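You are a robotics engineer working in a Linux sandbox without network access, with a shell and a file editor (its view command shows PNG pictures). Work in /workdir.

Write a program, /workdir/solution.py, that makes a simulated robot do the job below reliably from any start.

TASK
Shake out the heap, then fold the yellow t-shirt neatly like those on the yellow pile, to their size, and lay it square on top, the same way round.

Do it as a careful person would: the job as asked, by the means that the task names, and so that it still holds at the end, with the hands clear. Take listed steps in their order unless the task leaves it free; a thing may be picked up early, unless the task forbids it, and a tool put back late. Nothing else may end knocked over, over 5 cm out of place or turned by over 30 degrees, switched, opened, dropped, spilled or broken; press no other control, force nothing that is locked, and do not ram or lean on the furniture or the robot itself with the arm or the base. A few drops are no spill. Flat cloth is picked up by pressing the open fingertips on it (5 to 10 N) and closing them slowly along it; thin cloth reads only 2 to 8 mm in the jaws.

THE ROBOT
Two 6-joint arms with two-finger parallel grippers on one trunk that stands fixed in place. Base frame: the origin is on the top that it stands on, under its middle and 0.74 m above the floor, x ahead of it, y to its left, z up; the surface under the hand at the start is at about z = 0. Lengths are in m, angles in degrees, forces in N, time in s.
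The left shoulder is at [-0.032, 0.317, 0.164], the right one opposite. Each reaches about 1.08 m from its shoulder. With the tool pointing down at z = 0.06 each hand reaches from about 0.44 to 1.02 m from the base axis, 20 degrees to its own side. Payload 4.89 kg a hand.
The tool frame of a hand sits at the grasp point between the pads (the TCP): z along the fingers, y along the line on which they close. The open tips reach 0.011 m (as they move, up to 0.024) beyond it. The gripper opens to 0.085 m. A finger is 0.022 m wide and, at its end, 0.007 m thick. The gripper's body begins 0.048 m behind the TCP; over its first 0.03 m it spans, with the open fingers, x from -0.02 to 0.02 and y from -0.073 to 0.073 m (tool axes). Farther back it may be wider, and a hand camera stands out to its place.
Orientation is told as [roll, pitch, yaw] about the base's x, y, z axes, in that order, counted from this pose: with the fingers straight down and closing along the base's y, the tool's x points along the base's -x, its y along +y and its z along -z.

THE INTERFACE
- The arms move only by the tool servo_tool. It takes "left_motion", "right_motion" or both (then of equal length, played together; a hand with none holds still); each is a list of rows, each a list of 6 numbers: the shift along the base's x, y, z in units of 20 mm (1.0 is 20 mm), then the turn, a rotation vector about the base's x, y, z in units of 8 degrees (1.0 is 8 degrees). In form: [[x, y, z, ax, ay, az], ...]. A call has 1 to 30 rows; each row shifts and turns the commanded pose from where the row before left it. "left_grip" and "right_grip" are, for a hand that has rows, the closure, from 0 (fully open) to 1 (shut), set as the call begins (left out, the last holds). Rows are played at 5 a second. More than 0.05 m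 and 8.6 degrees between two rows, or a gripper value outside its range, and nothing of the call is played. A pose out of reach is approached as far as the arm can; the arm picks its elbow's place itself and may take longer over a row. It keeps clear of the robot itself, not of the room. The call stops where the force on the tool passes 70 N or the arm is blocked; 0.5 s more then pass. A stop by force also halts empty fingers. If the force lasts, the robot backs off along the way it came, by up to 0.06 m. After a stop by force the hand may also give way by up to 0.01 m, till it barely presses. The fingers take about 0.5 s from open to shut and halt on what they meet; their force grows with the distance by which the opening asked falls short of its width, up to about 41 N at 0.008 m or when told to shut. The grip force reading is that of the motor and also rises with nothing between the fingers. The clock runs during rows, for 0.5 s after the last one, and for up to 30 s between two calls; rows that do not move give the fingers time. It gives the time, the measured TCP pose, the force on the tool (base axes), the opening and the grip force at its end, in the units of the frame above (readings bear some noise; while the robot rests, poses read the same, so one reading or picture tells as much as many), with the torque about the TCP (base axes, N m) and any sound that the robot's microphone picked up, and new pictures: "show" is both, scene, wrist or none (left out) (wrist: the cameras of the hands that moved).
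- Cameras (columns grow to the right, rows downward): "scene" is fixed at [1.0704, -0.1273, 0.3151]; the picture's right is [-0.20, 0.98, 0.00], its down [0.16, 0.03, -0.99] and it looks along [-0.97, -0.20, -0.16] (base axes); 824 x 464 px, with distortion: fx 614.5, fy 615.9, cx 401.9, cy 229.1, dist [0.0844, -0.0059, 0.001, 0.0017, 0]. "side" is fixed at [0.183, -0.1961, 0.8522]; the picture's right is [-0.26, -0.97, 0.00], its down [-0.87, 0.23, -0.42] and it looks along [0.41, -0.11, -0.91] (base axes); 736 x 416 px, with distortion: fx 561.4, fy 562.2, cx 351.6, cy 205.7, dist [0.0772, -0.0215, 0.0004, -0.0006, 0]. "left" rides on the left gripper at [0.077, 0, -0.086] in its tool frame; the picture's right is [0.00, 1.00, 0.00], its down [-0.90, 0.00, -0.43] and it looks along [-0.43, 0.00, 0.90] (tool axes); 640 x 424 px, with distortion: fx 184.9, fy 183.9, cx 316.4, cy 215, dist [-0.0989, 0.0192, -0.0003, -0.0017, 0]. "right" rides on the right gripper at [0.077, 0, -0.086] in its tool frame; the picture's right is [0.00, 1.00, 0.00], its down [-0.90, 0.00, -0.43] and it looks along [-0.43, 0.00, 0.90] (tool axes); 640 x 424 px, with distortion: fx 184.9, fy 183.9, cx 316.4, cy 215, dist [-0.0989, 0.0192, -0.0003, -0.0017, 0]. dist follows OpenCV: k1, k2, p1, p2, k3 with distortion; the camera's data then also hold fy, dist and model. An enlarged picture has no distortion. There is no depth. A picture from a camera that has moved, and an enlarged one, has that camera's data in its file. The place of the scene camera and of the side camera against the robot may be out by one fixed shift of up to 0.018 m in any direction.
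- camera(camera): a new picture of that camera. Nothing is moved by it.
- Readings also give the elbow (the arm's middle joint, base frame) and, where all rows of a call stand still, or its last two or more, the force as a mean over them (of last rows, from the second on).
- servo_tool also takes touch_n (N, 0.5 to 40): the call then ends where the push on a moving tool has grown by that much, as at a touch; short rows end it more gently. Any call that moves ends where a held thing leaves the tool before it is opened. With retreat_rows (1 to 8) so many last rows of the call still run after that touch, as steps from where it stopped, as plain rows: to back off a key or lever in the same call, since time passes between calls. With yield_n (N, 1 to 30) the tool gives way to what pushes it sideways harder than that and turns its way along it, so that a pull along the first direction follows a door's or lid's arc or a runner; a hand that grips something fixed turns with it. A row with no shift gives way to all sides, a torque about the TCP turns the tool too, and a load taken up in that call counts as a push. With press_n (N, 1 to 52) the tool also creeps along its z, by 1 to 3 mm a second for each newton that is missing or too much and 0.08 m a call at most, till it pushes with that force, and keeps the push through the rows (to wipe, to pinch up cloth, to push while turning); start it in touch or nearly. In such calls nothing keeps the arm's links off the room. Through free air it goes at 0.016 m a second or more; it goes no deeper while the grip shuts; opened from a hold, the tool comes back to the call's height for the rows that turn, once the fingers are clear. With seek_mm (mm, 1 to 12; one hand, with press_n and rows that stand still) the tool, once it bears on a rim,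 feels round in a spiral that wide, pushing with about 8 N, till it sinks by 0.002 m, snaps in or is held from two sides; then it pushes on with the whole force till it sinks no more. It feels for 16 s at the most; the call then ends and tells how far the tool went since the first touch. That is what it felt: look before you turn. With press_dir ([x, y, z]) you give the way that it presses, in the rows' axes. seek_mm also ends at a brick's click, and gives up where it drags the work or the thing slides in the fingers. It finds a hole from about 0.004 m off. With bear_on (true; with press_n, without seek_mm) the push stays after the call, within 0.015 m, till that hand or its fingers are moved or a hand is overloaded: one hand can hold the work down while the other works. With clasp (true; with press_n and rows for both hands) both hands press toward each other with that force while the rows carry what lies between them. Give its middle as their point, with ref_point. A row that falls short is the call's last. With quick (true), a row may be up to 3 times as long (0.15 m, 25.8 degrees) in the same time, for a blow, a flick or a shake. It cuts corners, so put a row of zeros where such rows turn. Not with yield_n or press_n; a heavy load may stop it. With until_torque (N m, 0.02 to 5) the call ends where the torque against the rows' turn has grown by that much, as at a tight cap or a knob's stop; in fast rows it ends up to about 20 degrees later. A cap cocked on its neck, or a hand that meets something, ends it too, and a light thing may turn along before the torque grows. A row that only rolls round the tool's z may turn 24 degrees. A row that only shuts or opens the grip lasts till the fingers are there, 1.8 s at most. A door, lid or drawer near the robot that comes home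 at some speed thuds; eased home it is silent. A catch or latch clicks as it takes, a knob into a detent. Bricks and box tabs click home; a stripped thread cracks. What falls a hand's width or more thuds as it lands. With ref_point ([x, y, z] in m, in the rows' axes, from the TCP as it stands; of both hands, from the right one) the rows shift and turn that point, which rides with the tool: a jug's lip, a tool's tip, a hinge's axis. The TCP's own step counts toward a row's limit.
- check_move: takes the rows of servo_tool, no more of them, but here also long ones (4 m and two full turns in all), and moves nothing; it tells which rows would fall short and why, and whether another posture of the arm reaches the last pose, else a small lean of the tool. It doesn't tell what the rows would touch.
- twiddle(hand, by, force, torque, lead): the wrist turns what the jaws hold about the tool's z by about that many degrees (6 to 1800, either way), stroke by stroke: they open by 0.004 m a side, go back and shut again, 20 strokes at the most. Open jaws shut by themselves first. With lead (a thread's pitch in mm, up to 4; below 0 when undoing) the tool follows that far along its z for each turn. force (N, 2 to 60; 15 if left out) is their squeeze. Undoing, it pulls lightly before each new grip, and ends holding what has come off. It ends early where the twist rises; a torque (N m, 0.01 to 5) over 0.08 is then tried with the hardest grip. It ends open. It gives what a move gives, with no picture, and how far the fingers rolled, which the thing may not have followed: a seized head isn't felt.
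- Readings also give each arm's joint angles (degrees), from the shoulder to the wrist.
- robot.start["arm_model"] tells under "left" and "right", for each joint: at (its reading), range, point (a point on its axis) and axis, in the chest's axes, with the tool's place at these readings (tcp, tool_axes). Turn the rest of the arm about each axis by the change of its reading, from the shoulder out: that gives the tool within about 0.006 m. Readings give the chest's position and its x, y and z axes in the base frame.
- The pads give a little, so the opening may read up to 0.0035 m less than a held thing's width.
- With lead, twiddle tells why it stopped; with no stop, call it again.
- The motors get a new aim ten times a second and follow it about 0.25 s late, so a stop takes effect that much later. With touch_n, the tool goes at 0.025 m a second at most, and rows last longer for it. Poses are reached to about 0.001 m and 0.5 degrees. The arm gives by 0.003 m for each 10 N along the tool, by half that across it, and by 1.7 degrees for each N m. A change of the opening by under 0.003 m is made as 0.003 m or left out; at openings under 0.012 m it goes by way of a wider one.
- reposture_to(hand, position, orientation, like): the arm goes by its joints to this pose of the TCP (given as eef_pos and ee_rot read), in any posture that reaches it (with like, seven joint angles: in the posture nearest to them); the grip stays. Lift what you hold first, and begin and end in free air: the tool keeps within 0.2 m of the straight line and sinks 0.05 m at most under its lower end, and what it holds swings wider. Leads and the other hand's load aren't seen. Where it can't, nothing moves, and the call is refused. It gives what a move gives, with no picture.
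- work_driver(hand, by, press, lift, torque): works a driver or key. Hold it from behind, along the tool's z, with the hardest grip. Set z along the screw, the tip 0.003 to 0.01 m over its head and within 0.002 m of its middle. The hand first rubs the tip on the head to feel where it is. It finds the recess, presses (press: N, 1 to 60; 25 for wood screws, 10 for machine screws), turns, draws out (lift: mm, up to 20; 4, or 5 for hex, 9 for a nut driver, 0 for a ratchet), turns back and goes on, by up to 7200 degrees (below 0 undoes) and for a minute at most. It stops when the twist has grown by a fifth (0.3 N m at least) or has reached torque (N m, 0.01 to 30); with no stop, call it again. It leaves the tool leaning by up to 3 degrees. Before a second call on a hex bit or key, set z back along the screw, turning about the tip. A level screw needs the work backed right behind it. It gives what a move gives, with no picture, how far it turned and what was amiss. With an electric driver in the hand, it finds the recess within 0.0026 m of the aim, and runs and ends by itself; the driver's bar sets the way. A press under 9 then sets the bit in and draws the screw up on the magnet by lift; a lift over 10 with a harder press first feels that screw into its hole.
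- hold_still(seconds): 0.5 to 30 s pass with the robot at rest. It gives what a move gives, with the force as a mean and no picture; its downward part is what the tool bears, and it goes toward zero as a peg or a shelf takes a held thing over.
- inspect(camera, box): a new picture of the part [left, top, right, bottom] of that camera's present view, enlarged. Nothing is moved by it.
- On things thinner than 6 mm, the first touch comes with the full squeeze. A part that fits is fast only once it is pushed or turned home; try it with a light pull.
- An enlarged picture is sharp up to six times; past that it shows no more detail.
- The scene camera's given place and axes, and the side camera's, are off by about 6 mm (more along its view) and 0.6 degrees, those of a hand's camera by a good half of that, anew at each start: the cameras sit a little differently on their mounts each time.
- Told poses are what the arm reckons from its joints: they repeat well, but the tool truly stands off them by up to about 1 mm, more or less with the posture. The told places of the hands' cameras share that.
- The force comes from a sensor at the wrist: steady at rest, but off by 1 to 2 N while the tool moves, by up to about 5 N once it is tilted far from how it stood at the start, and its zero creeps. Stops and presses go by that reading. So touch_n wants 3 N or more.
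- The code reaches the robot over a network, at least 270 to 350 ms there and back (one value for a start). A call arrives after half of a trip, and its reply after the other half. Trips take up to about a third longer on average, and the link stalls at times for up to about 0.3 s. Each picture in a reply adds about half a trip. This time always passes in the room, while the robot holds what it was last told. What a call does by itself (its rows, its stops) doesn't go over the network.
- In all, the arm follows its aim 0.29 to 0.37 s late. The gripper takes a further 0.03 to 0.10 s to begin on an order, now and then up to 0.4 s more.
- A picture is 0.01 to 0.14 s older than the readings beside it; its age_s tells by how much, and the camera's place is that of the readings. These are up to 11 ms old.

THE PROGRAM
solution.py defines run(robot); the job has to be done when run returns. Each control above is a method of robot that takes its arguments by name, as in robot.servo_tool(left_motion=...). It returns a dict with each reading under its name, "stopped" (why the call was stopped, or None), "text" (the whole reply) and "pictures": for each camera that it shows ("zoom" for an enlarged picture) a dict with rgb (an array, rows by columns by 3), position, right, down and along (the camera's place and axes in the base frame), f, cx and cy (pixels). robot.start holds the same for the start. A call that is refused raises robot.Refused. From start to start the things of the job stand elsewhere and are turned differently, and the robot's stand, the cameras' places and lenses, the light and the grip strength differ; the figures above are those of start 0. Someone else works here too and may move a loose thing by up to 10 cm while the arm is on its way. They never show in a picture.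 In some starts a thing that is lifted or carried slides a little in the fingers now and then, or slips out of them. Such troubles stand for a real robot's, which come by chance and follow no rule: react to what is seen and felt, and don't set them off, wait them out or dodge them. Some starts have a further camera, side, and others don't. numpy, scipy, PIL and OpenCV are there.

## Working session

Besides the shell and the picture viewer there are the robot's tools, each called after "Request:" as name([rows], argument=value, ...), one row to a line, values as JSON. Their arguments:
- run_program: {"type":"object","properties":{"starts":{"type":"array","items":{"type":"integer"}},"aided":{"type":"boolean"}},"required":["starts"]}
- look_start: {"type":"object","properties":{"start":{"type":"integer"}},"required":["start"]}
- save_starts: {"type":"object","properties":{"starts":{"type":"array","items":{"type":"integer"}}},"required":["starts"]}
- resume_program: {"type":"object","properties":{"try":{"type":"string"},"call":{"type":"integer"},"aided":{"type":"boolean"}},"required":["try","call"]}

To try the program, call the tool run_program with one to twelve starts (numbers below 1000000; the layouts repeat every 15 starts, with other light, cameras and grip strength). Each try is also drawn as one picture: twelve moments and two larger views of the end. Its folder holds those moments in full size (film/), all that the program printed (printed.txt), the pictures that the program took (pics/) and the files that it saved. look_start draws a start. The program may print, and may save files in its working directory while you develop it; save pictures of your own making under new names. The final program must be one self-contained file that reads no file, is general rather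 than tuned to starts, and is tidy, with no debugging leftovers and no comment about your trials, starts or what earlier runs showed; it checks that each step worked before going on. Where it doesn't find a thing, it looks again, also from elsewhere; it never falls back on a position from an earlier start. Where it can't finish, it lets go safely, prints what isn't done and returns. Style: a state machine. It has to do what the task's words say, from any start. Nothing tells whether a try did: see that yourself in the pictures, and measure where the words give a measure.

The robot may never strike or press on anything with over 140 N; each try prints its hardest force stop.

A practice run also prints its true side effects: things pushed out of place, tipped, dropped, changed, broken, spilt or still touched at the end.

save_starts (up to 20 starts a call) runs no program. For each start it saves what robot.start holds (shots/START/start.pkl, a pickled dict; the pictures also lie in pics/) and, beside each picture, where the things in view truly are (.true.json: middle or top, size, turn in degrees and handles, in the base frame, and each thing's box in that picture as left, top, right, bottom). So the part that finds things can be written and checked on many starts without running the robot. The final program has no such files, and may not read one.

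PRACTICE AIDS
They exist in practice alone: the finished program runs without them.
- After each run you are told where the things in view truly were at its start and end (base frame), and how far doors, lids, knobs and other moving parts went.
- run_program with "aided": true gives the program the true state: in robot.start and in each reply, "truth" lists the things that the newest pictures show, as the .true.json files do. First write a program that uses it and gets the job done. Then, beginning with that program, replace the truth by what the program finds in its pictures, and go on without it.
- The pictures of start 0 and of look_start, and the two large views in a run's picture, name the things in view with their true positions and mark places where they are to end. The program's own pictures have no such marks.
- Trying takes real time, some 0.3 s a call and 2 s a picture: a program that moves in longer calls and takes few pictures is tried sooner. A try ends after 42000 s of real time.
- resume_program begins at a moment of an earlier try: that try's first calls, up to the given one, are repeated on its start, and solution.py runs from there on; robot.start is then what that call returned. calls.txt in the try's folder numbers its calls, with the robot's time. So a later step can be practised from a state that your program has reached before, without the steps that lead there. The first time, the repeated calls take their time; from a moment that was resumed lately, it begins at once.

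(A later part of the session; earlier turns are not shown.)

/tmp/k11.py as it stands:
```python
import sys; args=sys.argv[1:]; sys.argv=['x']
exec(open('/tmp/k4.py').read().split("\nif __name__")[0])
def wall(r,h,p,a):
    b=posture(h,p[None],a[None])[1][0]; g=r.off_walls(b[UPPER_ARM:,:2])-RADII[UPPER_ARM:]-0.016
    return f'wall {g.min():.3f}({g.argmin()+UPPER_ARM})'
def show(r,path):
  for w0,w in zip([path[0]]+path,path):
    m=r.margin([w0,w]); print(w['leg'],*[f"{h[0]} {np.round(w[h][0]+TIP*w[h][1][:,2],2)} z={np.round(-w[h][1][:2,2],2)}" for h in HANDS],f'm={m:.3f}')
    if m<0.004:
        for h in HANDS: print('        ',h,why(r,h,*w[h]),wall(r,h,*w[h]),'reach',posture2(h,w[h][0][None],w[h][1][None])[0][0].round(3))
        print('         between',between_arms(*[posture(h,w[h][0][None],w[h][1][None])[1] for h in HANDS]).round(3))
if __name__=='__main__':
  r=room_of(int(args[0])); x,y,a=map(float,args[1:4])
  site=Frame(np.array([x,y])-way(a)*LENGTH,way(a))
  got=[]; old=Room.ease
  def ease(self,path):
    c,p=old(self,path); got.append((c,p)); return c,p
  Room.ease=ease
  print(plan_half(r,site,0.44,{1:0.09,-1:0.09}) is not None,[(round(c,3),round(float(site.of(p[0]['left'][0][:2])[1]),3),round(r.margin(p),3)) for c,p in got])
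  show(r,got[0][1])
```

```bash
cd /workdir; cat prog/e_plans.py
```

```text
# ---------------------------------------------------------------- plans
# A plan is made from stops: where the fingertips are to be, and how the tools are turned there.

Stop = namedtuple('Stop', 'leg points z turn step care', defaults=(np.eye(3), 0.049, 0))
# Where to pinch a part of the shirt, how much then hangs, and how well the part has to show.
Hold = namedtuple('Hold', 'u v drop misfit')

BY_HEM = Hold(0.141, -0.016, 0.41, 0.007)
BY_SHOULDERS = Hold(0.127, 0.054, 0.375, 0.0055)
STACK_WAYS = [(0, 0, 45), (0, 0.015, 45), (0.02, 0.02, 45), (0.022, 0.04, 45), (0, 0, 20)]
SILHOUETTE = np.array([(side * u, v) for side in (1, -1) for u, v in [
    (0.053, 0), (0.095, 0.025), (0.138, 0.045), (0.2, 0.08), (0.25, 0.115), (0.2, 0.2), (0.16, 0.32),
    (0.16, LENGTH)]])


def cheapest(plans, enough):
    """The first plan that is cheap enough, else the cheapest, else None."""
    found = []
    for plan in filter(None, plans):
        found.append(plan)
        if plan.cost < enough:
            break
    return min(found, key=lambda plan: plan.cost, default=None)


def plans_for(room, closing, stops, cost=0.0):
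    """Every way for the hands to pinch the first stop's points and take them along the others."""
    for hands in itertools.permutations(HANDS, len(closing)):
        if any(unit(stop.points[0] - stop.points[-1])[1] * SIDE[hands[0]] < -0.6 for stop in stops):
            continue
        for signs in itertools.product((1, -1), repeat=len(hands)):
            grips = [jaws(sign * d) for sign, d in zip(signs, closing)]
            path = [{'leg': stop.leg, 'step': stop.step, 'care': stop.care,
                     **{hand: pose(xy, z, stop.turn @ axes) for hand, xy, z, axes
                        in zip(hands, stop.points, np.broadcast_to(stop.z, 2), grips)}}
                    for stop in stops]
            yield Plan(cost + 0.001 * sum(norm(axes - DOWN) for axes in grips), room.parked(path), hands)


def plan_shake(room, point, closing, z, site):
    """One hand lifts the cloth by a point, and lays it down as a line across the site."""
    turn = spin((swing(closing, site.u) + 90) % 180 - 90)
    high = max(0.2, 0.53 - room.pile.beside(point))

    def plan(side):
        start, end = site(-0.26 * side, 0.22), site(0.2 * side, 0.22)
        return room.choose(plans_for(room, [closing], [
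            Stop('pinch', [point], z), Stop('lift', [point], high), Stop('lift', [start], 0.53, turn),
            Stop('shake', [site(-0.32 * side, 0.22)], 0.53, turn),
            Stop('lay', [start], 0.45, turn), Stop('lay', [end], 0.01, turn)], 0.01 * (side < 0)))

    return cheapest(map(plan, (1, -1)), 0.015)


def plan_hang(room, points, closing, drop, end, d, across, slack=0.02):
    """Both hands lift the cloth, turn it until the first point lies towards across, and draw it
    along d onto the table."""
    span, middle = points[0] - points[1], np.mean(points, 0)
    angle = swing(span, across)

    def stop(name, xy, z, part=1.0):
        turn = spin(angle * part)
        half = turn[:2, :2] @ unit(span) * (norm(span) - slack) / 2
        return Stop(name, [xy + half, xy - half], z, turn)

    top, start = end - d * drop / 2, end - d * (drop + 0.03)
    return room.choose(plans_for(room, closing, [
        Stop('pinch', points, 0.003), stop('lift', middle, 0.1, 0),
        stop('lift', (middle + top) / 2, drop * 0.7, 0.5), stop('lift', top, drop + 0.04),
        stop('lay', start, drop + 0.03)._replace(step=0.03), stop('lay', start, drop),
        stop('lay', end - 0.03 * d, 0.025), stop('lay', end, 0.008)]))


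def plan_spread(room, points, closing, site):
    """Hangs the cloth from two points, and lays it open towards the site's collar."""
    return plan_hang(room, points, closing, 0.32, site(0, 0.11), -site.v, site.u, 0.01)


def plan_flatten(room, hold, frame, face_up, site):
    """Hangs the shirt from its hem or its shoulders, and lays it face down on the site."""
    side = -1 if face_up else 1
    points = [frame(side * hold.u, hold.v), frame(-side * hold.u, hold.v)]
    end, d = (site(0, LENGTH - 0.022), site.v) if hold is BY_HEM else (site(0, hold.v), -site.v)
    return plan_hang(room, points, [frame.u] * 2, hold.drop, end, d, site.u)


def folds_for(room, points, goals, z, tilt, land, cost=0.0):
    """Plans that take points over to their goals in an arc, the tools leaning into it."""
    points, goals = np.array(points), np.array(goals)
    d, radius = unit(goals[0] - points[0]), norm(goals - points, axis=1) / 2
    arc = [(0, z, 0), (0.1, z + 0.012 + 0.35 * radius, 0), (0.5, land + 0.008 + 0.8 * radius, 0.3),
           (0.875, land + 0.01 + 0.3 * radius, 0.8), (1, land, 1)]
    return plans_for(room, [d] * len(points), [
        Stop('fold' if t else 'pinch', points + t * (goals - points), height, lean(d, tilt * part), 0.03)
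        for t, height, part in arc], cost)


def plan_side(room, frame, side, marks):
    """Folds one side in; a mark gives v, the u that is pinched and the u that the fold passes.

    Where both hands have no room, one hand takes the first mark alone.
    """
    def plan(marks, cost):
        return room.choose(folds_for(
            room, [frame(side * u, v) for v, u, _ in marks],
            [frame(side * (2 * crease - u), v) for v, u, crease in marks], 0.003, 35, 0.012, cost))

    return plan(marks, 0) or plan(marks[:1], 0.03)


def plan_half(room, frame, length, sides):
    """Lays the hem of the folded strip over its shoulders, pinching as near the hem as there is room."""
    u, plans = np.array([sides[1] - 0.022, 0.022 - sides[-1]]), []
    for inset in (0, 0.005, 0.01, 0.02):
        v = length - 0.013 - inset
        plans += folds_for(room, frame(u, v), frame(u - u.mean(), 2 * room.pile.length + 0.085 - v),
                           0.006, 25, 0.02, 200 * inset ** 2)
    return room.choose(plans)


def stack_opening(length):
    """How wide the jaws open to take both the shoulders and the hem of a shirt folded to a length."""
    return np.clip(2 * length - LENGTH + 0.008, 0.05, 0.066)


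def plan_stack(room, frame, length, sides, scoop, ways=STACK_WAYS):
    """Lifts the folded shirt by its shoulders, draws it, turned over, onto the pile and smooths it.

    The tools lean outwards by scoop for the pinch, so that one finger gets under all the layers.
    Where an arm's base is close to the pile, that side is pinched farther in and the hands swerve.
    """
    pile, opening = room.pile, stack_opening(length)
    d, angle = -pile.frame.v, swing(frame.v, -pile.frame.v)
    drop, top = length - opening - 0.037, pile.height + 0.008
    shoulders = (pile.length - length) / 2 + opening + 0.004
    away = -np.sign(pile.frame.of(min(BASES.values(), key=pile.beside))[0])

    def plan(inset, swerve, slant):
        u = np.array([side * (sides[side] - 0.02 - inset * (side == away)) for side in (1, -1)])

        def taken(name, ahead, z, tilt=0.0, step=0.03):
            return Stop(name, frame(u, 0.026 + opening / 2 + ahead), z, lean(frame.v, tilt), step)

        def laid(name, back, z, tilt, step=0.03, care=0, aside=0.0):
            return Stop(name, pile.frame(away * aside - u, shoulders + back), top + z,
                        lean(d, min(tilt, slant)) @ spin(angle), step, care)

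        first, sweep = max(swerve - 0.02, 0) / 2, opening + (slant - 30) / 1500
        return room.choose(plans_for(room, [frame.v] * 2, [
            taken('pinch', 0, 0.002, -scoop), taken('raise', 0.01, 0.045, step=0.02),
            taken('raise', 0.11, 0.09), taken('carry', drop, drop + 0.055),
            taken('carry', drop, top + drop + 0.08, step=0.049),
            laid('carry', drop + 0.035, drop + 0.06, 15, 0.03, 0, first),
            laid('lay', drop + 0.035, drop, 15, 0.015, 2, first),
            laid('lay', drop - 0.02, drop - 0.045, 15, 0.025, 1, swerve),
            laid('lay', 0.05, 0.05, 30, 0.025, 1, swerve / 2),
            laid('lay', 0, 0.025, 45, 0.012, 3),
            laid('leave', -sweep, 0.022, 45, 0.015), laid('leave', -sweep, 0.07, 45),
            laid('smooth', 0.015, 0.07, 30), laid('smooth', 0.015, 0.016, 30, 0.015),
            laid('smooth', 0.036 - opening, 0.016, 30, 0.006), laid('smooth', 0.036 - opening, 0.07, 30)],
            inset / 2 + swerve / 4 + (45 - slant) / 1500), 1)

    return cheapest(itertools.starmap(plan, ways), 0.015)


def sites_at(room, angle):
    """Places where the flat shirt, hem towards an angle, lies clear of all else, with their cost."""
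    middles = np.mgrid[0.1:0.8:0.01, -0.6:0.6:0.01].reshape(2, -1).T
    origins = middles - way(angle) * LENGTH / 2
    xy = origins[:, None] + Frame((0, 0), way(angle))(*SILHOUETTE.T)
    posts = np.min([norm(xy - post, axis=-1) for post in [(0, 0), *BASES.values()]], 0)
    spare = np.min([3 * (room.on_table(xy) - np.where(SILHOUETTE[:, 1] < LENGTH, 0.025, 0.065)),
                    (room.pile.beside(xy) - 0.025) / 2, posts - 0.1], (0, 2))
    costs = 0.1 * norm(middles - (0.5, 0), axis=1) + 0.3 * np.maximum(0.03 - spare, 0)
    costs[spare < 0] = np.inf
    for _ in range(3):
        best = costs.argmin()
        if np.isfinite(costs[best]):
            yield costs[best], Frame(origins[best], way(angle))
        costs[norm(middles - middles[best], axis=1) < 0.07] = np.inf


def rehearse_folds(room, frame):
    """Plans for folding a shirt that lies flat in a frame, one after the other."""
    half = room.pile.width / 2
    yield plan_half(room, frame, LENGTH + 0.015, {1: half, -1: half})
    for side in (1, -1):
        yield plan_side(room, frame, side, [(0.125, 0.22, half), (LENGTH - 0.02, 0.14, half)])


def rehearse(room, site):
    """Plans for each step of the job on a site, one after the other."""
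    half = room.pile.width / 2
    yield from rehearse_folds(room, site)
    yield plan_spread(room, site(np.array([0.23, -0.23]), 0.22), [-site.u, site.u], site)
    yield plan_flatten(room, BY_HEM, Frame(site(0, LENGTH - 0.05), site.v), False, site)
    yield plan_stack(room, site, room.pile.length + 0.025, {1: half, -1: half}, 10)


def choose_site(room):
    """Where to fold: the collar is to point the other way from the pile's, as stacking flips it."""
    wanted = heading(-room.pile.frame.v)
    sites = sorted(((cost + 0.0002 * abs(turn), site) for turn in range(-90, 91, 10)
                    for cost, site in sites_at(room, wanted + turn)), key=lambda found: found[0])
    least, best = math.inf, None
    for n, (cost, site) in enumerate(sites[:24]):
        if least < 0.04 + 0.02 * n:
            break
        log('site', round(cost, 4), site.o.round(3), round(heading(site.v)))
        for plan in rehearse(room, site):
            log('  rehearse', plan and round(plan.cost, 4))
            cost += plan.cost if plan else math.inf
            if cost >= least:
                break
        else:
            least, best = cost, site
    if not best:
        raise Trouble('no room to fold the shirt')
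    return best
```

```bash
cd /workdir; cat prog/f_job.py prog/z_dev.py prog/z_exp.py
```

```text
# ---------------------------------------------------------------- the job

class State(Enum):
    SURVEY = auto()      # find the table, the pile, the shirt and a site to fold on
    SHAKE = auto()       # shake the shirt out by one end and lay it down as a line
    SPREAD = auto()      # hold it up by both ends of that line and lay it open
    FLATTEN = auto()     # hold it up by hem or shoulders until it lies flat and face down
    FOLD_SIDES = auto()
    FOLD_HALF = auto()
    STACK = auto()
    CHECK = auto()
    DONE = auto()


VISITS = {State.SURVEY: 5, State.SHAKE: 8, State.SPREAD: 9, State.FLATTEN: 22, State.FOLD_SIDES: 20,
          State.FOLD_HALF: 6, State.STACK: 8, State.CHECK: 5}  # the most to each state


class Lost(Trouble):
    """A thing is not where it was last seen."""


class Job:
    """Each step looks first, acts only on what it finds, and gives the next state."""

    def __init__(self, robot):
        self.robot = robot
        self.room = Room()
        self.arms = Arms(robot, self.room)
        self.visits = Counter()
        self.site = None     # the frame in which the shirt is to lie flat
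        self.spot = None     # where the shirt should be
        self.frame = None    # its own frame, while it is being folded
        self.cloth = None    # the newest sight of it
        self.holds = []      # how it has been hung since it was shaken out
        self.folds = 0       # folds begun since it lay flat
        self.missed = 0      # lifts of the folded shirt that left layers behind

    def run(self, state=State.SURVEY):
        steps = {State.SURVEY: self.survey, State.SHAKE: self.shake, State.SPREAD: self.spread,
                 State.FLATTEN: self.flatten, State.FOLD_SIDES: self.fold_sides,
                 State.FOLD_HALF: self.fold_half, State.STACK: self.stack, State.CHECK: self.check}
        while state is not State.DONE:
            self.visits[state] += 1
            if self.visits[state] > VISITS[state]:
                print(f'Not done: the shirt is not folded neatly on the pile (stuck at {state.name}).')
                return self.stand_clear()
            log('==', state.name, self.arms.last['clock'])
            try:
                state = steps[state]()
            except (Trouble, self.robot.Refused) as trouble:
                print(f'{state.name}: {trouble}')
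                log('!! TROUBLE', repr(trouble))
                self.let_go()
                if isinstance(trouble, Lost):
                    state = State.SURVEY
                elif state is State.FOLD_HALF:
                    state = State.FOLD_SIDES
        print('The shirt is folded and lies on the pile.')

    def let_go(self):
        with suppress(Trouble, self.robot.Refused):
            self.arms.put_back()

    def stand_clear(self):
        with suppress(Trouble, self.robot.Refused):
            self.arms.travel({hand: self.room.parks(hand)[0][0] for hand in HANDS})

    # ------------------------------------------------------------ looking

    def see_shirt(self, z=0.004, size=0.27):
        """Looks down on the shirt, a second time if part of it was out of sight."""
        for _ in range(2):
            picture = self.arms.look(self.spot, 0.54, size)
            self.cloth = View(picture, self.spot, z).cloth_near(self.spot, without=self.room.pile)
            if not self.cloth:
                raise Lost('the shirt is not in sight')
            self.spot = self.cloth.middle
            if self.cloth.whole:
                break
        return self.cloth

    def look_at_pile(self, xy):
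        return self.arms.look(xy, 0.45, 0.13)

    def find_pile_again(self):
        pile = self.room.pile
        view = View(self.look_at_pile(pile.middle), pile.middle, pile.height, 0.3)
        found = read_pile(view.cloth_near(pile.middle))
        log('pile again', found and (found.middle.round(4), round(heading(found.frame.v), 1), round(found.width, 3), round(found.length, 3)))
        if found:
            self.room.pile = found

    # ------------------------------------------------------------ steps

    def survey(self):
        pictures, apart = [], 0.26 + 0.07 * (0, 1, -1)[(self.visits[State.SURVEY] - 1) % 3]
        if not self.room.edges:  # the elbows come forwards, out of the way of walls yet unknown
            self.arms.travel({hand: (np.array([0.48, *p[1:]]), axes)
                              for hand, (p, axes) in self.arms.aim.items()})
        for x, tilt in ((0.48, 0), (0.34, 32)):
            self.arms.travel({hand: (np.array([x, apart * SIDE[hand], 0.42]), lean(AHEAD, tilt) @ DOWN)
                              for hand in HANDS}, dict.fromkeys(HANDS, OPEN), show='wrist')
            pictures += [self.arms.last['pictures'][hand] for hand in HANDS]
        known = self.room.pile
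        edges = self.room.edges if known else table_outline(pictures)
        cloths = find_cloths(pictures, edges)
        if known:
            cloths.sort(key=lambda cloth: norm(cloth.middle - known.middle))
        else:
            self.room.edges = open_edges(pictures, edges, self.arms.aim, cloths)
        log('edges', [(round(heading(e.normal)), round(float(e.distance), 3), bool(e.wall)) for e in self.room.edges])
        if len(cloths) < 2:
            if not known:
                raise Lost('the pile and the heap are not both in sight')
            self.spot = known.middle
            return State.SHAKE
        near = cloths[0].middle
        found = locate_print(self.arms.look_round(near, 0.47, 0.08), near)
        if not found:
            raise Lost('the pile is not in sight')
        height, offsets = found
        self.arms.offsets = {hand: self.arms.offsets[hand] + offsets[hand] for hand in HANDS}
        pile = read_pile(View(self.look_at_pile(near), near, height, 0.3).cloth_near(near))
        if not pile:
            raise Lost('the pile is not in sight')
        log('pile', pile.middle, heading(pile.frame.v), pile.width, pile.length, pile.height)
        self.room.pile = pile
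        self.site = choose_site(self.room)
        log('chosen', self.site.o, heading(self.site.v))
        self.spot = max(cloths[1:], key=lambda cloth: len(cloth.points)).middle
        return State.SHAKE

    def places_to_pick(self):
        """Pinches that would lift the shirt, the best first: point, line of closing and height."""
        pile = self.room.pile
        if pile.beside(self.spot) == 0:
            picture = self.look_at_pile(pile.middle)
            cloth = View(picture, pile.middle, 0.004).cloth_near(pile.middle, without=pile)
            if not cloth or pile.beside(cloth.middle) > 0.25:
                if is_bare(View(picture, pile.middle, pile.height, 0.3).cloth_near(pile.middle), pile):
                    raise Lost('the shirt is not on the pile')
                v = pile.length * (0.25, 0.5, 0.75)[self.visits[State.SHAKE] % 3]
                return [(pile.frame(0, v), d, pile.height + 0.02) for d in (pile.frame.v, pile.frame.u)]
        else:
            cloth = self.see_shirt(size=0.1)
        base = min(BASES.values(), key=lambda base: norm(base - cloth.middle))
        return [(*cloth.tip(end), 0.003) for end in cloth.ends(0.3 * unit(cloth.middle - base))
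                if pile.beside(end) > 0.04 and self.room.on_table(end) > 0.01]

    def shake(self):
        plans = (plan_shake(self.room, *place, self.site) for place in self.places_to_pick())
        self.arms.pinch(cheapest(plans, math.inf), 0.047)
        self.arms.follow('lift')
        self.arms.shake(0.12 * self.site.u, 3)
        self.arms.follow('lay')
        self.arms.release()
        self.spot, self.holds = self.site(0, 0.22), []
        return State.SPREAD

    def hang(self, plan, width, give, site):
        """Holds the cloth taut between both hands, shakes it and lays it out on a site."""
        self.arms.pinch(plan, width)
        self.arms.follow('lift')
        self.arms.stretch(give)
        self.arms.shake(0.1 * site.v, 2)
        self.arms.follow('lay')
        self.arms.release()
        self.spot = site(0, LENGTH / 2)

    def spread(self):
        cloth, site = self.see_shirt(), self.site
        first = max(cloth.outline, key=lambda point: point @ site.u)
        second = max(cloth.outline, key=lambda point: norm(point - first))
        points, closing = zip(cloth.tip(first), cloth.tip(second))
        log('line', first, second, norm(first - second))
        plan = norm(first - second) > 0.3 and plan_spread(self.room, np.array(points), closing, site)
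        if not plan:
            return State.SHAKE
        self.hang(plan, 0.047, 0.12, site)
        return State.FLATTEN

    def flatten(self):
        cloth = self.see_shirt()
        hem, neck = cloth.find(HEM), cloth.find(NECK)
        frame = Frame(neck.frame.o, hem.frame.o - neck.frame.o)
        face_up = cloth.print_shown > 0.7
        flat = lies_flat(cloth, frame, hem, neck)
        if (flat and cloth.print_shown < 0.1 and norm(frame.o - self.site.o) < 0.06
                and abs(swing(frame.v, self.site.v)) < 12 and all(rehearse_folds(self.room, frame))):
            self.frame, self.folds = frame, 0
            return State.FOLD_SIDES
        ends = [(BY_HEM, hem), (BY_SHOULDERS, neck)]
        if face_up or (not flat and self.holds[-1:] == [BY_HEM]):
            ends.reverse()
        ends = [(hold, fit.frame) for hold, fit in ends if fit.misfit < hold.misfit]
        if ends and len(self.holds) < 5:
            for site in self.sites_towards(ends[0][1], face_up):
                for hold, frame in ends:
                    plan = plan_flatten(self.room, hold, frame, face_up, site)
                    if plan:
                        log('hold', 'hem' if hold is BY_HEM else 'shoulders', face_up, site.o, heading(site.v), plan.cost)
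                        self.holds.append(hold)
                        self.hang(plan, 0.04, 0.06, site)
                        return State.FLATTEN
        return State.SHAKE

    def sites_towards(self, frame, face_up):
        """The site, then places on the way to it, for when the hands can't turn the shirt at once."""
        yield self.site
        turn = swing(self.site.v, -frame.v if face_up else frame.v)
        for angle in (turn / 2, turn / 2 - math.copysign(180, turn)):
            for _, site in sites_at(self.room, heading(self.site.v) + angle):
                yield site

    def fold_sides(self):
        cloth = self.see_shirt() if self.folds else self.cloth
        frame = cloth.collar_near(self.frame)
        if self.folds > 5:
            return State.SHAKE
        if not frame or cloth.length(frame) < LENGTH - 0.035:
            return State.FLATTEN
        self.frame = frame
        log('   sides', cloth.length(frame), [tuple(np.round(list(cloth.sides(frame, v).values()), 3).tolist()) for v in (0.05, 0.1, 0.15, 0.22, 0.3, 0.39)])
        for side in (1, -1):
            marks = side_marks(cloth, frame, side, self.room.pile.width)
            if marks:
                log('   marks', side, np.array(marks))
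                self.folds += 1
                self.arms.pinch(plan_side(self.room, frame, side, marks), 0.035)
                self.arms.follow('fold')
                self.arms.release()
                return State.FOLD_SIDES
        return State.FOLD_HALF

    def fold_half(self):
        self.folds += 1
        length = self.cloth.length(self.frame)
        self.frame = self.cloth.midline(self.frame, 0.06, length - 0.03)
        sides = self.cloth.sides(self.frame, length - 0.03)
        self.arms.pinch(plan_half(self.room, self.frame, length, sides), 0.04, 8)
        self.arms.follow('fold')
        self.arms.release()
        self.spot = self.frame(0, self.room.pile.length / 2)
        return State.STACK

    def stack(self):
        cloth = self.see_shirt(0.012, 0.13)
        frame = cloth.collar_near(self.frame)
        if not frame or not is_packet(cloth, frame, self.room.pile):
            return State.SHAKE
        length = cloth.length(frame)
        self.frame = frame = cloth.midline(frame, 0.05, length - 0.03)
        sides = cloth.sides(frame, 0.07)
        self.find_pile_again()
        scoop = 10 + 5 * self.missed
        plan = plan_stack(self.room, frame, length, sides, scoop)
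        self.arms.pinch(plan, stack_opening(length), 9)
        self.arms.follow('raise', show='wrist')
        if left_behind(self.arms.last['pictures'].values(), frame):
            self.missed += 1
            raise Trouble('not all layers came up')
        self.arms.follow('carry')
        self.spot = self.room.pile.middle
        self.arms.follow('lay')
        self.arms.release(leg(plan, 'leave'))
        self.arms.go(leg(plan, 'smooth'), dict.fromkeys(HANDS, 0))
        return State.CHECK

    def check(self):
        pile = self.room.pile
        view = View(self.look_at_pile(pile.middle), pile.middle, pile.height + 0.02, 0.3)
        return State.DONE if tops_pile(view.cloth_near(pile.middle), pile) else State.SHAKE


def run(robot):
    Job(robot).run()


LOG = open('log.txt', 'w')
CALLS = [0]


def log(*a):
    print(*[np.round(x, 4).tolist() if isinstance(x, (np.ndarray, np.floating, float)) else x for x in a], file=LOG, flush=True)


def log_call(L):
    CALLS[0] += 1
    if L is None:
        return log(f'#{CALLS[0]} inspect')
    f = lambda h: f"{h[0]}={np.round(L[h+'_eef_pos'],3).tolist()} {np.round(L[h+'_ee_rot']).astype(int).tolist()} w={L[h+'_grip_width']} F={np.round(L[h+'_force']).astype(int).tolist()}"
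    log(f"#{CALLS[0]} t={L['clock']} {(L.get('stopped') or '')[:90]} {f('left')} {f('right')}".replace(', ', ','))
    if 'reach' in L['text'] or 'short' in L['text']:
        log('   TEXT', [l for l in L['text'].splitlines() if 'reach' in l or 'short' in l])
    if L['clock'] > LIMIT:
        raise TimeUp


class TimeUp(BaseException):
    pass


class Spy:
    def __init__(self, robot):
        self.robot = robot

    def __getattr__(self, name):
        return getattr(self.robot, name)

    def inspect(self, **k):
        return self.told(self.robot.inspect(**k))

    def servo_tool(self, **k):
        return self.told(self.robot.servo_tool(**k))

    def told(self, o):
        for t in o.get('truth') or []:
            if 'shirt' in t['name'] and (t['name'].startswith('yellow') or t['centre'][2] > 0.02):
                log('   TRUTH', str({k: v for k, v in t.items() if k not in ('box', 'boxes')}).replace(', ', ',')[:600])
        return o


def run(robot):
    try:
        Job(Spy(robot)).run()
    except TimeUp:
        print('time cap')


LIMIT = 260


def run(robot):
    import pickle
    job = Job(Spy(robot))
    job.visits[State.SURVEY] = 1
    job.survey()
    arms, room = job.arms, job.room
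    log('offsets', arms.offsets)
    for hand in HANDS:
        for yaw in (0, 45):
            lo = room.lookouts(arms.aim, room.pile.middle, 0.54, 0.13, [hand], [yaw])
            if lo:
                p = read_pile(View(arms.look_from(lo[0]), room.pile.middle, room.pile.height, 0.3).cloth_near(room.pile.middle))
                log('again', hand, yaw, p and (p.middle.round(4), round(p.width, 4), round(p.length, 4), round(heading(p.frame.v), 1)))
    plan = plan_stack(room, job.site, 0.238, {1: 0.09, -1: 0.09}, 10)
    log('stack', plan.cost, room.margin(plan.path))
    path = [w for w in plan.path if w['leg'] != 'pinch' and w['leg'] != 'raise']
    arms.travel(poses_of(path[0]), dict.fromkeys(HANDS, 0))
    rng = np.random.default_rng(1)
    data = []
    try:
        for w in path[1:]:
            arms.go([w])
            log('   at', w['leg'], room.margin([w]))
            if w['leg'] in ('lay', 'leave'):
                for i in range(14):
                    hand = HANDS[i % 2]
                    row = np.r_[rng.uniform(-0.04, 0.04, 2), rng.uniform(0, 0.03), rng.uniform(-25, 25, 2), rng.uniform(-8, 8)] / 30
                    o = robot.check_move(**{hand + '_motion': [(row / ROW).tolist()] * 30})
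                    data.append((dict(arms.aim), hand, row, o['text']))
        log('keys', list(o))
    except Trouble as e:
        log('!! TROUBLE', repr(e))
    pickle.dump(data, open('cal.pkl', 'wb'))
    job.stand_clear()
```

```bash
cd /workdir; for s in 176 171 178 157 150 165; do echo "=== $s"; cut -c1-260 runs/025_start$s/log.txt | grep -v "floor\|TRUTH\|rehearse" | head -32; cat runs/025_start$s/printed.txt | tail -5 | cut -c1-300; done
```

```text
=== 176
#1 t=1.1  l=[0.48,0.622,0.368] [0,0,0] w=0.0853 F=[0,0,0] r=[0.48,0.041,0.264] [0,0,0] w=0.0853 F=[-1,0,0]
#2 t=3.9  l=[0.48,0.26,0.42] [0,0,0] w=0.0853 F=[0,0,0] r=[0.48,-0.26,0.421] [0,0,0] w=0.0853 F=[0,0,-1]
#3 t=6.1  l=[0.34,0.26,0.42] [0,32,0] w=0.0853 F=[0,0,0] r=[0.34,-0.26,0.42] [0,32,0] w=0.0853 F=[-2,-2,-3]
edges [(0, 0.744, True), (90, 0.552, False), (180, 0.048, False), (-90, 0.944, True)]
#4 t=12.9  l=[0.071,-0.135,0.401] [-8,-7,40] w=0.0853 F=[0,0,0] r=[0.35,-0.68,0.28] [0,0,0] w=0.0853 F=[0,0,0]
   TEXT ['left hand out of reach, approached as far as the arm can: row 21 (row 21: the arm would meet the other arm; short by 0.043 m and 5.0 degrees)']
              **(options if first + 30 >= count else {}))
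              ^^^^^^^^^^^^^^^^^^^^^^^^^^^^^^^^^^^^^^^^^^^
  File "solution.py", line 456, in call
    raise Trouble(f'the {hand} arm fell short')
<run_path>.Trouble: the left arm fell short
=== 171
#1 t=1.3  l=[0.48,0.496,0.262] [0,0,0] w=0.0852 F=[0,0,0] r=[0.48,0.044,0.367] [0,0,0] w=0.0852 F=[0,0,0]
#2 t=3.8  l=[0.48,0.26,0.42] [0,0,0] w=0.0852 F=[0,0,0] r=[0.48,-0.26,0.42] [0,0,0] w=0.0852 F=[0,0,0]
#3 t=6.1  l=[0.34,0.26,0.42] [0,32,0] w=0.0852 F=[0,-1,-1] r=[0.34,-0.26,0.42] [0,32,0] w=0.0852 F=[1,0,0]
edges [(0, 0.756, True), (90, 0.54, False), (-180, 0.04, False), (-89, 0.968, True)]
#4 t=10.6  l=[0.268,-0.081,0.384] [10,15,38] w=0.0852 F=[0,0,-1] r=[0.223,-0.71,0.303] [0,5,0] w=0.0852 F=[0,0,0]
   TEXT ['left hand out of reach, approached as far as the arm can: row 10 (row 10: the arm would meet the other arm; short by 0.027 m and 3.0 degrees)']
              **(options if first + 30 >= count else {}))
              ^^^^^^^^^^^^^^^^^^^^^^^^^^^^^^^^^^^^^^^^^^^
  File "solution.py", line 456, in call
    raise Trouble(f'the {hand} arm fell short')
<run_path>.Trouble: the left arm fell short
=== 178
#1 t=1.6  l=[0.48,0.481,0.335] [0,0,0] w=0.0851 F=[-1,0,0] r=[0.48,0.076,0.372] [0,0,0] w=0.0851 F=[0,0,1]
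#2 t=3.9  l=[0.48,0.26,0.42] [0,0,0] w=0.0851 F=[0,0,0] r=[0.479,-0.26,0.42] [0,0,0] w=0.0851 F=[1,0,1]
#3 t=6.1  l=[0.34,0.26,0.421] [0,32,0] w=0.0851 F=[-1,0,-1] r=[0.34,-0.26,0.42] [0,32,0] w=0.0851 F=[2,0,1]
edges [(0, 0.744, True), (90, 0.544, False), (180, 0.048, False), (-90, 0.952, True)]
#4 t=10.7  l=[0.266,-0.076,0.384] [10,15,38] w=0.0851 F=[-1,0,-1] r=[0.223,-0.709,0.303] [0,5,0] w=0.0851 F=[0,0,0]
   TEXT ['left hand out of reach, approached as far as the arm can: row 10 (row 10: the arm would meet the other arm; short by 0.026 m and 3.0 degrees)']
              **(options if first + 30 >= count else {}))
              ^^^^^^^^^^^^^^^^^^^^^^^^^^^^^^^^^^^^^^^^^^^
  File "solution.py", line 456, in call
    raise Trouble(f'the {hand} arm fell short')
<run_path>.Trouble: the left arm fell short
=== 157
#1 t=1.3  l=[0.48,0.568,0.368] [0,0,0] w=0.0853 F=[0,1,-1] r=[0.48,0.009,0.36] [0,0,0] w=0.0853 F=[-1,0,0]
#2 t=4.6  l=[0.48,0.26,0.42] [0,0,0] w=0.0853 F=[0,0,0] r=[0.48,-0.26,0.42] [0,0,0] w=0.0853 F=[0,0,0]
#3 t=7.7  l=[0.34,0.26,0.419] [0,32,0] w=0.0853 F=[2,2,-1] r=[0.34,-0.26,0.42] [0,32,0] w=0.0853 F=[1,0,-1]
edges [(0, 0.64, True), (90, 0.544, False), (180, 0.152, False), (-90, 0.928, True)]
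#4 t=14.9  l=[0.022,-0.174,0.383] [0,0,45] w=0.0853 F=[1,0,0] r=[0.199,-0.801,0.279] [0,0,0] w=0.0853 F=[0,0,0]
#5 inspect
#6 t=21.3  l=[0.079,-0.082,0.364] [-4,13,43] w=0.0853 F=[0,1,-1] r=[0.419,-0.48,0.279] [0,0,0] w=0.0853 F=[0,-1,0]
   TEXT ['left hand out of reach, approached as far as the arm can: row 24 (row 24: the arm would meet the other arm; short by 0.012 m and 1.0 degrees)']
#7 inspect
#8 t=27.7  l=[0.022,-0.182,0.384] [0,0,-45] w=0.0853 F=[0,0,0] r=[0.199,-0.801,0.28] [0,0,0] w=0.0853 F=[0,0,0]
#9 inspect
#10 t=34.0  l=[0.071,-0.096,0.391] [-13,-4,-46] w=0.0853 F=[1,1,0] r=[0.418,-0.481,0.279] [0,0,0] w=0.0853 F=[-1,-1,0]
#11 inspect
    self.travel(lookout.waypoint, {lookout.hand: OPEN})
    ~~~~~~~~~~~^^^^^^^^^^^^^^^^^^^^^^^^^^^^^^^^^^^^^^^^
  File "solution.py", line 479, in travel
    raise Trouble('no free way')
<run_path>.Trouble: no free way
=== 150
#1 t=1.0  l=[0.48,-0.066,0.263] [0,0,0] w=0.0853 F=[0,0,0] r=[0.48,-0.584,0.293] [0,0,0] w=0.0853 F=[0,0,0]
#2 t=3.7  l=[0.48,0.26,0.42] [0,0,0] w=0.0853 F=[0,0,0] r=[0.48,-0.26,0.42] [0,0,0] w=0.0853 F=[0,0,0]
#3 t=5.8  l=[0.34,0.26,0.42] [0,32,0] w=0.0853 F=[1,-1,1] r=[0.34,-0.26,0.421] [0,32,0] w=0.0853 F=[1,0,0]
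edges [(46, 0.392, False), (136, 0.696, True), (-135, 0.428, True), (-44, 0.808, False)]
#4 t=9.4  l=[0.246,0.182,0.369] [-4,14,44] w=0.0853 F=[1,0,0] r=[0.419,-0.099,0.28] [0,0,0] w=0.0853 F=[0,0,0]
#5 inspect
#6 t=11.8  l=[0.146,0.011,0.404] [3,-13,45] w=0.0853 F=[0,0,0] r=[0.419,-0.1,0.28] [0,0,0] w=0.0853 F=[0,0,0]
#7 inspect
#8 t=15.3  l=[0.246,0.007,0.369] [4,14,-44] w=0.0853 F=[0,0,0] r=[0.419,-0.1,0.28] [0,0,0] w=0.0853 F=[0,0,0]
#9 inspect
#10 t=17.8  l=[0.146,0.178,0.404] [-3,-13,-45] w=0.0853 F=[0,0,0] r=[0.419,-0.1,0.28] [0,0,0] w=0.0853 F=[0,0,0]
#11 inspect
#12 t=20.8  l=[0.42,0.3,0.28] [0,0,0] w=0.0853 F=[0,0,1] r=[0.292,0.1,0.373] [10,10,47] w=0.0853 F=[0,0,0]
#13 inspect
#14 t=23.6 stopped in row 5 (right hand): the arm was blocked (upper arm on something outside); the c l=[0.42,0.13,0.281] [1,0,0] w=0.0853 F=[0,0,0] r=[0.13,0.099,0.393] [-7,-6,44] w=0.0853 F=[0,0,0]
              **(options if first + 30 >= count else {}))
              ^^^^^^^^^^^^^^^^^^^^^^^^^^^^^^^^^^^^^^^^^^^
  File "solution.py", line 448, in call
    raise Trouble(self.last['stopped'])
<run_path>.Trouble: stopped in row 5 (right hand): the arm was blocked (upper arm on something outside); the commanded pose is now the measured one
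=== 165
#1 t=2.7  l=[0.48,-0.056,0.325] [0,0,0] w=0.0851 F=[0,0,0] r=[0.479,-0.39,0.327] [0,0,0] w=0.0851 F=[0,0,0]
#2 t=5.1  l=[0.48,0.26,0.42] [0,0,0] w=0.0851 F=[0,0,0] r=[0.48,-0.26,0.42] [0,0,0] w=0.0851 F=[0,0,0]
#3 t=8.0  l=[0.34,0.259,0.419] [0,32,0] w=0.0851 F=[-1,-1,0] r=[0.34,-0.26,0.42] [0,32,0] w=0.0851 F=[1,-1,0]
edges [(46, 0.392, False), (136, 0.696, True), (-135, 0.412, True), (-44, 0.796, False)]
#4 t=11.7  l=[0.244,0.184,0.368] [-4,14,44] w=0.0851 F=[0,0,0] r=[0.419,-0.1,0.28] [0,0,0] w=0.0851 F=[0,0,0]
#5 inspect
#6 t=14.3  l=[0.144,0.013,0.403] [3,-13,45] w=0.0851 F=[0,0,0] r=[0.419,-0.1,0.28] [0,0,0] w=0.0851 F=[0,0,0]
#7 inspect
#8 t=17.9  l=[0.244,0.009,0.368] [4,14,-44] w=0.0851 F=[-1,0,0] r=[0.419,-0.1,0.28] [0,0,0] w=0.0851 F=[0,0,0]
#9 inspect
#10 t=20.3  l=[0.144,0.18,0.403] [-4,-13,-45] w=0.0851 F=[0,0,0] r=[0.419,-0.1,0.28] [0,0,0] w=0.0851 F=[-1,0,0]
#11 inspect
#12 t=24.0  l=[0.419,0.298,0.28] [0,0,0] w=0.0851 F=[0,0,0] r=[0.291,0.102,0.373] [11,10,48] w=0.0851 F=[0,0,0]
#13 inspect
#14 t=27.4 stopped in row 5 (right hand): the arm was blocked (upper arm on something outside); the c l=[0.419,0.124,0.281] [0,0,0] w=0.0851 F=[0,0,0] r=[0.134,0.101,0.392] [-7,-7,43] w=0.0851 F=[0,1,0]
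              **(options if first + 30 >= count else {}))
              ^^^^^^^^^^^^^^^^^^^^^^^^^^^^^^^^^^^^^^^^^^^
  File "solution.py", line 448, in call
    raise Trouble(self.last['stopped'])
<run_path>.Trouble: stopped in row 5 (right hand): the arm was blocked (upper arm on something outside); the commanded pose is now the measured one
```

```bash
cd /workdir; cat /tmp/k1.py; cat /tmp/q2.py; cat /tmp/q1.py; ls -la /tmp/*.pkl
```

```text
import sys,glob,re,time,os,pickle;sys.path.insert(0,'tools')
exec(open('/tmp/sol.py').read())
def log(*a): print('  ',*[np.round(x, 4).tolist() if isinstance(x, (np.ndarray, np.floating, float)) else x for x in a],end='' if a[0].strip()=='rehearse' or a[0]=='site' else '\n') if a[0]!='site' else print('\n   site',*a[1:],end='')
rooms=pickle.load(open('/tmp/rooms.pkl','rb'))
PILES={0:(.188,.1,132),1:(.154,-.226,-109),2:(.12,-.236,-96),3:(.135,-.177,-88),4:(.158,-.193,-91),5:(.121,-.191,-97),6:(.145,-.188,-76),7:(.024,-.176,-103),8:(.138,-.187,-87),9:(.131,-.193,-93),10:(.152,-.183,-97),11:(.143,-.185,-84),12:(.125,-.189,-92),13:(.146,-.188,-106),14:(.137,-.176,-91)}
def room_of(n):
    r=Room(); r.edges=[Edge(*e) for e in rooms[n+15][0]]
    if n==5: r.edges[1]=r.edges[1]._replace(wall=False)
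    if n==0: r.edges[3]=r.edges[3]._replace(wall=False)
    else: r.edges[0]=r.edges[0]._replace(distance=0.648 if n==7 else 0.742)
    x,y,a=PILES[n]; v=-way(a+90); r.pile=Pile(Frame(np.array([x,y])-v*0.103,v),0.178,0.2145,0.04,0.145); return r
if __name__=='__main__':
  for n in map(int,sys.argv[1:]):
    t=time.time(); print('\nlayout',n,end='')
    try: s=choose_site(room_of(n)); print('\n  ->',s.o.round(3),round(heading(s.v)),f'{time.time()-t:.1f}s')
    except Trouble as e: print(e,f'{time.time()-t:.1f}s')
import sys; sys.argv=['x']
exec(open('/tmp/k11.py').read().split("\nif __name__")[0])
import ast
sys.path.insert(0,'/tmp'); from h1 import parse
def P(p,r): return np.array(p),Rotation.from_euler('xyz',r,degrees=True).as_matrix()@DOWN
NAMES=np.repeat('base shoulder upper elbow fore w1 w2 body cam jaws tips'.split(),BALLS)
def gaps(w):
    A=posture('left',w['left'][0][None],w['left'][1][None])[1][0]; B=posture('right',w['right'][0][None],w['right'][1][None])[1][0]
    return norm(A[:,None]-B,axis=2)-RADII[:,None]-RADII,{'left':A,'right':B}
Q=[]
for aim,hand,row,text in pickle.load(open('runs/025_start167/cal.pkl','rb')): Q.append((aim,hand,row,text))
for l in open('runs/011_start14/log.txt'):
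    m=re.match(r'(left|right) (\[.*?\]) (\[.*?\]) (.*)',l)
    if m: Q.append(({'left':(np.array([0.4,0.3,0.4]),DOWN),'right':(np.array([0.4,-0.3,0.4]),DOWN)},m[1],np.array(eval(m[3]))*ROW,m[4]))
ok=[];bad=[]
for aim,hand,row,text in Q:
    m=re.search(r'\(row (\d+): ([^;]*);',text); k=int(m[1]) if m else 31
    f=lambda i:{**aim,hand:(aim[hand][0]+i*row[:3],turning(i*row[3:])@aim[hand][1])}
    ok+=[f(i) for i in range(k-1,0,-3)]
    if m: bad.append((hand,m[2],f(k-1),f(k)))
for f in glob.glob('runs/02[1-5]_start*/log.txt'):
    for l in open(f):
        c=parse(l)
        if c: ok.append({'left':P(c['l'],c['lr']),'right':P(c['r'],c['rr'])})
pickle.dump((ok,bad),open('/tmp/cal_all.pkl','wb'))
best={}
for w in ok:
    G,b=gaps(w)
    for i,j in zip(*np.nonzero(G<0.06)):
        k=tuple(sorted((NAMES[i],NAMES[j]))); best[k]=min(best.get(k,1),G[i,j])
print('OK between',sorted((round(float(v),3),'-'.join(k)) for k,v in best.items()))
for hand,why_,w0,w1 in bad:
    G,b=gaps(w1); i,j=np.unravel_index(G.argmin(),G.shape); G0,b0=gaps(w0)
    if 'other' in why_: print('other',NAMES[i],NAMES[j],G0.min().round(3),G.min().round(3))
for hand,why_,w0,w1 in bad:
    if 'body' in why_ or 'itself' in why_:
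        o=[]
        for w in (w0,w1):
            b=gaps(w)[1][hand]; M=(norm(b[:,None]-MAST[0],axis=2)-RADII[:,None]-MAST_RADII).min(1); M[:6]=1
            S=norm(b[:ELBOW,None]-b[WRIST:],axis=2)-RADII[:ELBOW,None]-RADII[WRIST:]; i,j=np.unravel_index(S.argmin(),S.shape)
            o.append(f'mast {NAMES[M.argmin()]} {M.min():.3f}' if M.min()<S.min()-0.02 else f'self {NAMES[i]}-{NAMES[j+WRIST]} {S.min():.3f}')
        print('body',*o)
    elif 'other' not in why_: print(why_,why(room_of(2),hand,*w1[hand]))
best={}
for w in ok:
    for hand,b in gaps(w)[1].items():
        M=(norm(b[:,None]-MAST[0],axis=2)-RADII[:,None]-MAST_RADII).min(1)
        for i in range(6,45): k='mast-'+NAMES[i]; best[k]=min(best.get(k,1),M[i])
        S=norm(b[:ELBOW,None]-b[WRIST:],axis=2)-RADII[:ELBOW,None]-RADII[WRIST:]
        for i,j in zip(*np.nonzero(S<0.08)): k=NAMES[i]+'-'+NAMES[j+WRIST]; best[k]=min(best.get(k,1),S[i,j])
print('OK',sorted((round(float(v),3),str(k)) for k,v in best.items() if v<0.07))
import sys; sys.argv=['x']
exec(open('/tmp/k11.py').read().split("\nif __name__")[0])
def P(p,r): return np.array(p),Rotation.from_euler('xyz',r,degrees=True).as_matrix()@DOWN
def pair(l,r):
    A=posture('left',l[0][None],l[1][None])[1][0]; B=posture('right',r[0][None],r[1][None])[1][0]
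    G=norm(A[:,None]-B,axis=2)-RADII[:,None]-RADII; i,j=np.unravel_index(G.argmin(),G.shape); print(G.min().round(3),i,j,A[i].round(3),B[j].round(3))
pair(P([0.071,-0.135,0.401],[-8,-7,40]),P([0.35,-0.68,0.28],[0,0,0]))
pair(P([0.268,-0.081,0.384],[10,15,38]),P([0.223,-0.71,0.303],[0,5,0]))
pair(P([0.201,-0.141,0.44],[-4,12,44]),P([0.42,-0.115,0.276],[0,0,0]))
pair(P([0.122,-0.172,0.446],[0,0,0]),P([0.2,-0.801,0.279],[0,0,0]))
pair(P([0.084,-0.08,0.365],[-4,13,43]),P([0.419,-0.48,0.279],[0,0,0]))
r=room_of(0)
for p,a in (P([0.134,0.101,0.392],[-7,-7,43]),P([0.13,0.099,0.393],[-7,-6,44])):
    print(wall(r,'right',p,a),why(r,'right',p,a)); b=posture('right',p[None],a[None])[1][0]; print(b[6:18].round(3), (b[6:18,:2]@way(-135)).round(3))
print(np.cumsum(BALLS))
-rw-r--r-- 1 agent agent 1097403 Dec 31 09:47 /tmp/cal_all.pkl
-rw-r--r-- 1 agent agent    9157 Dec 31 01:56 /tmp/rooms.pkl
```

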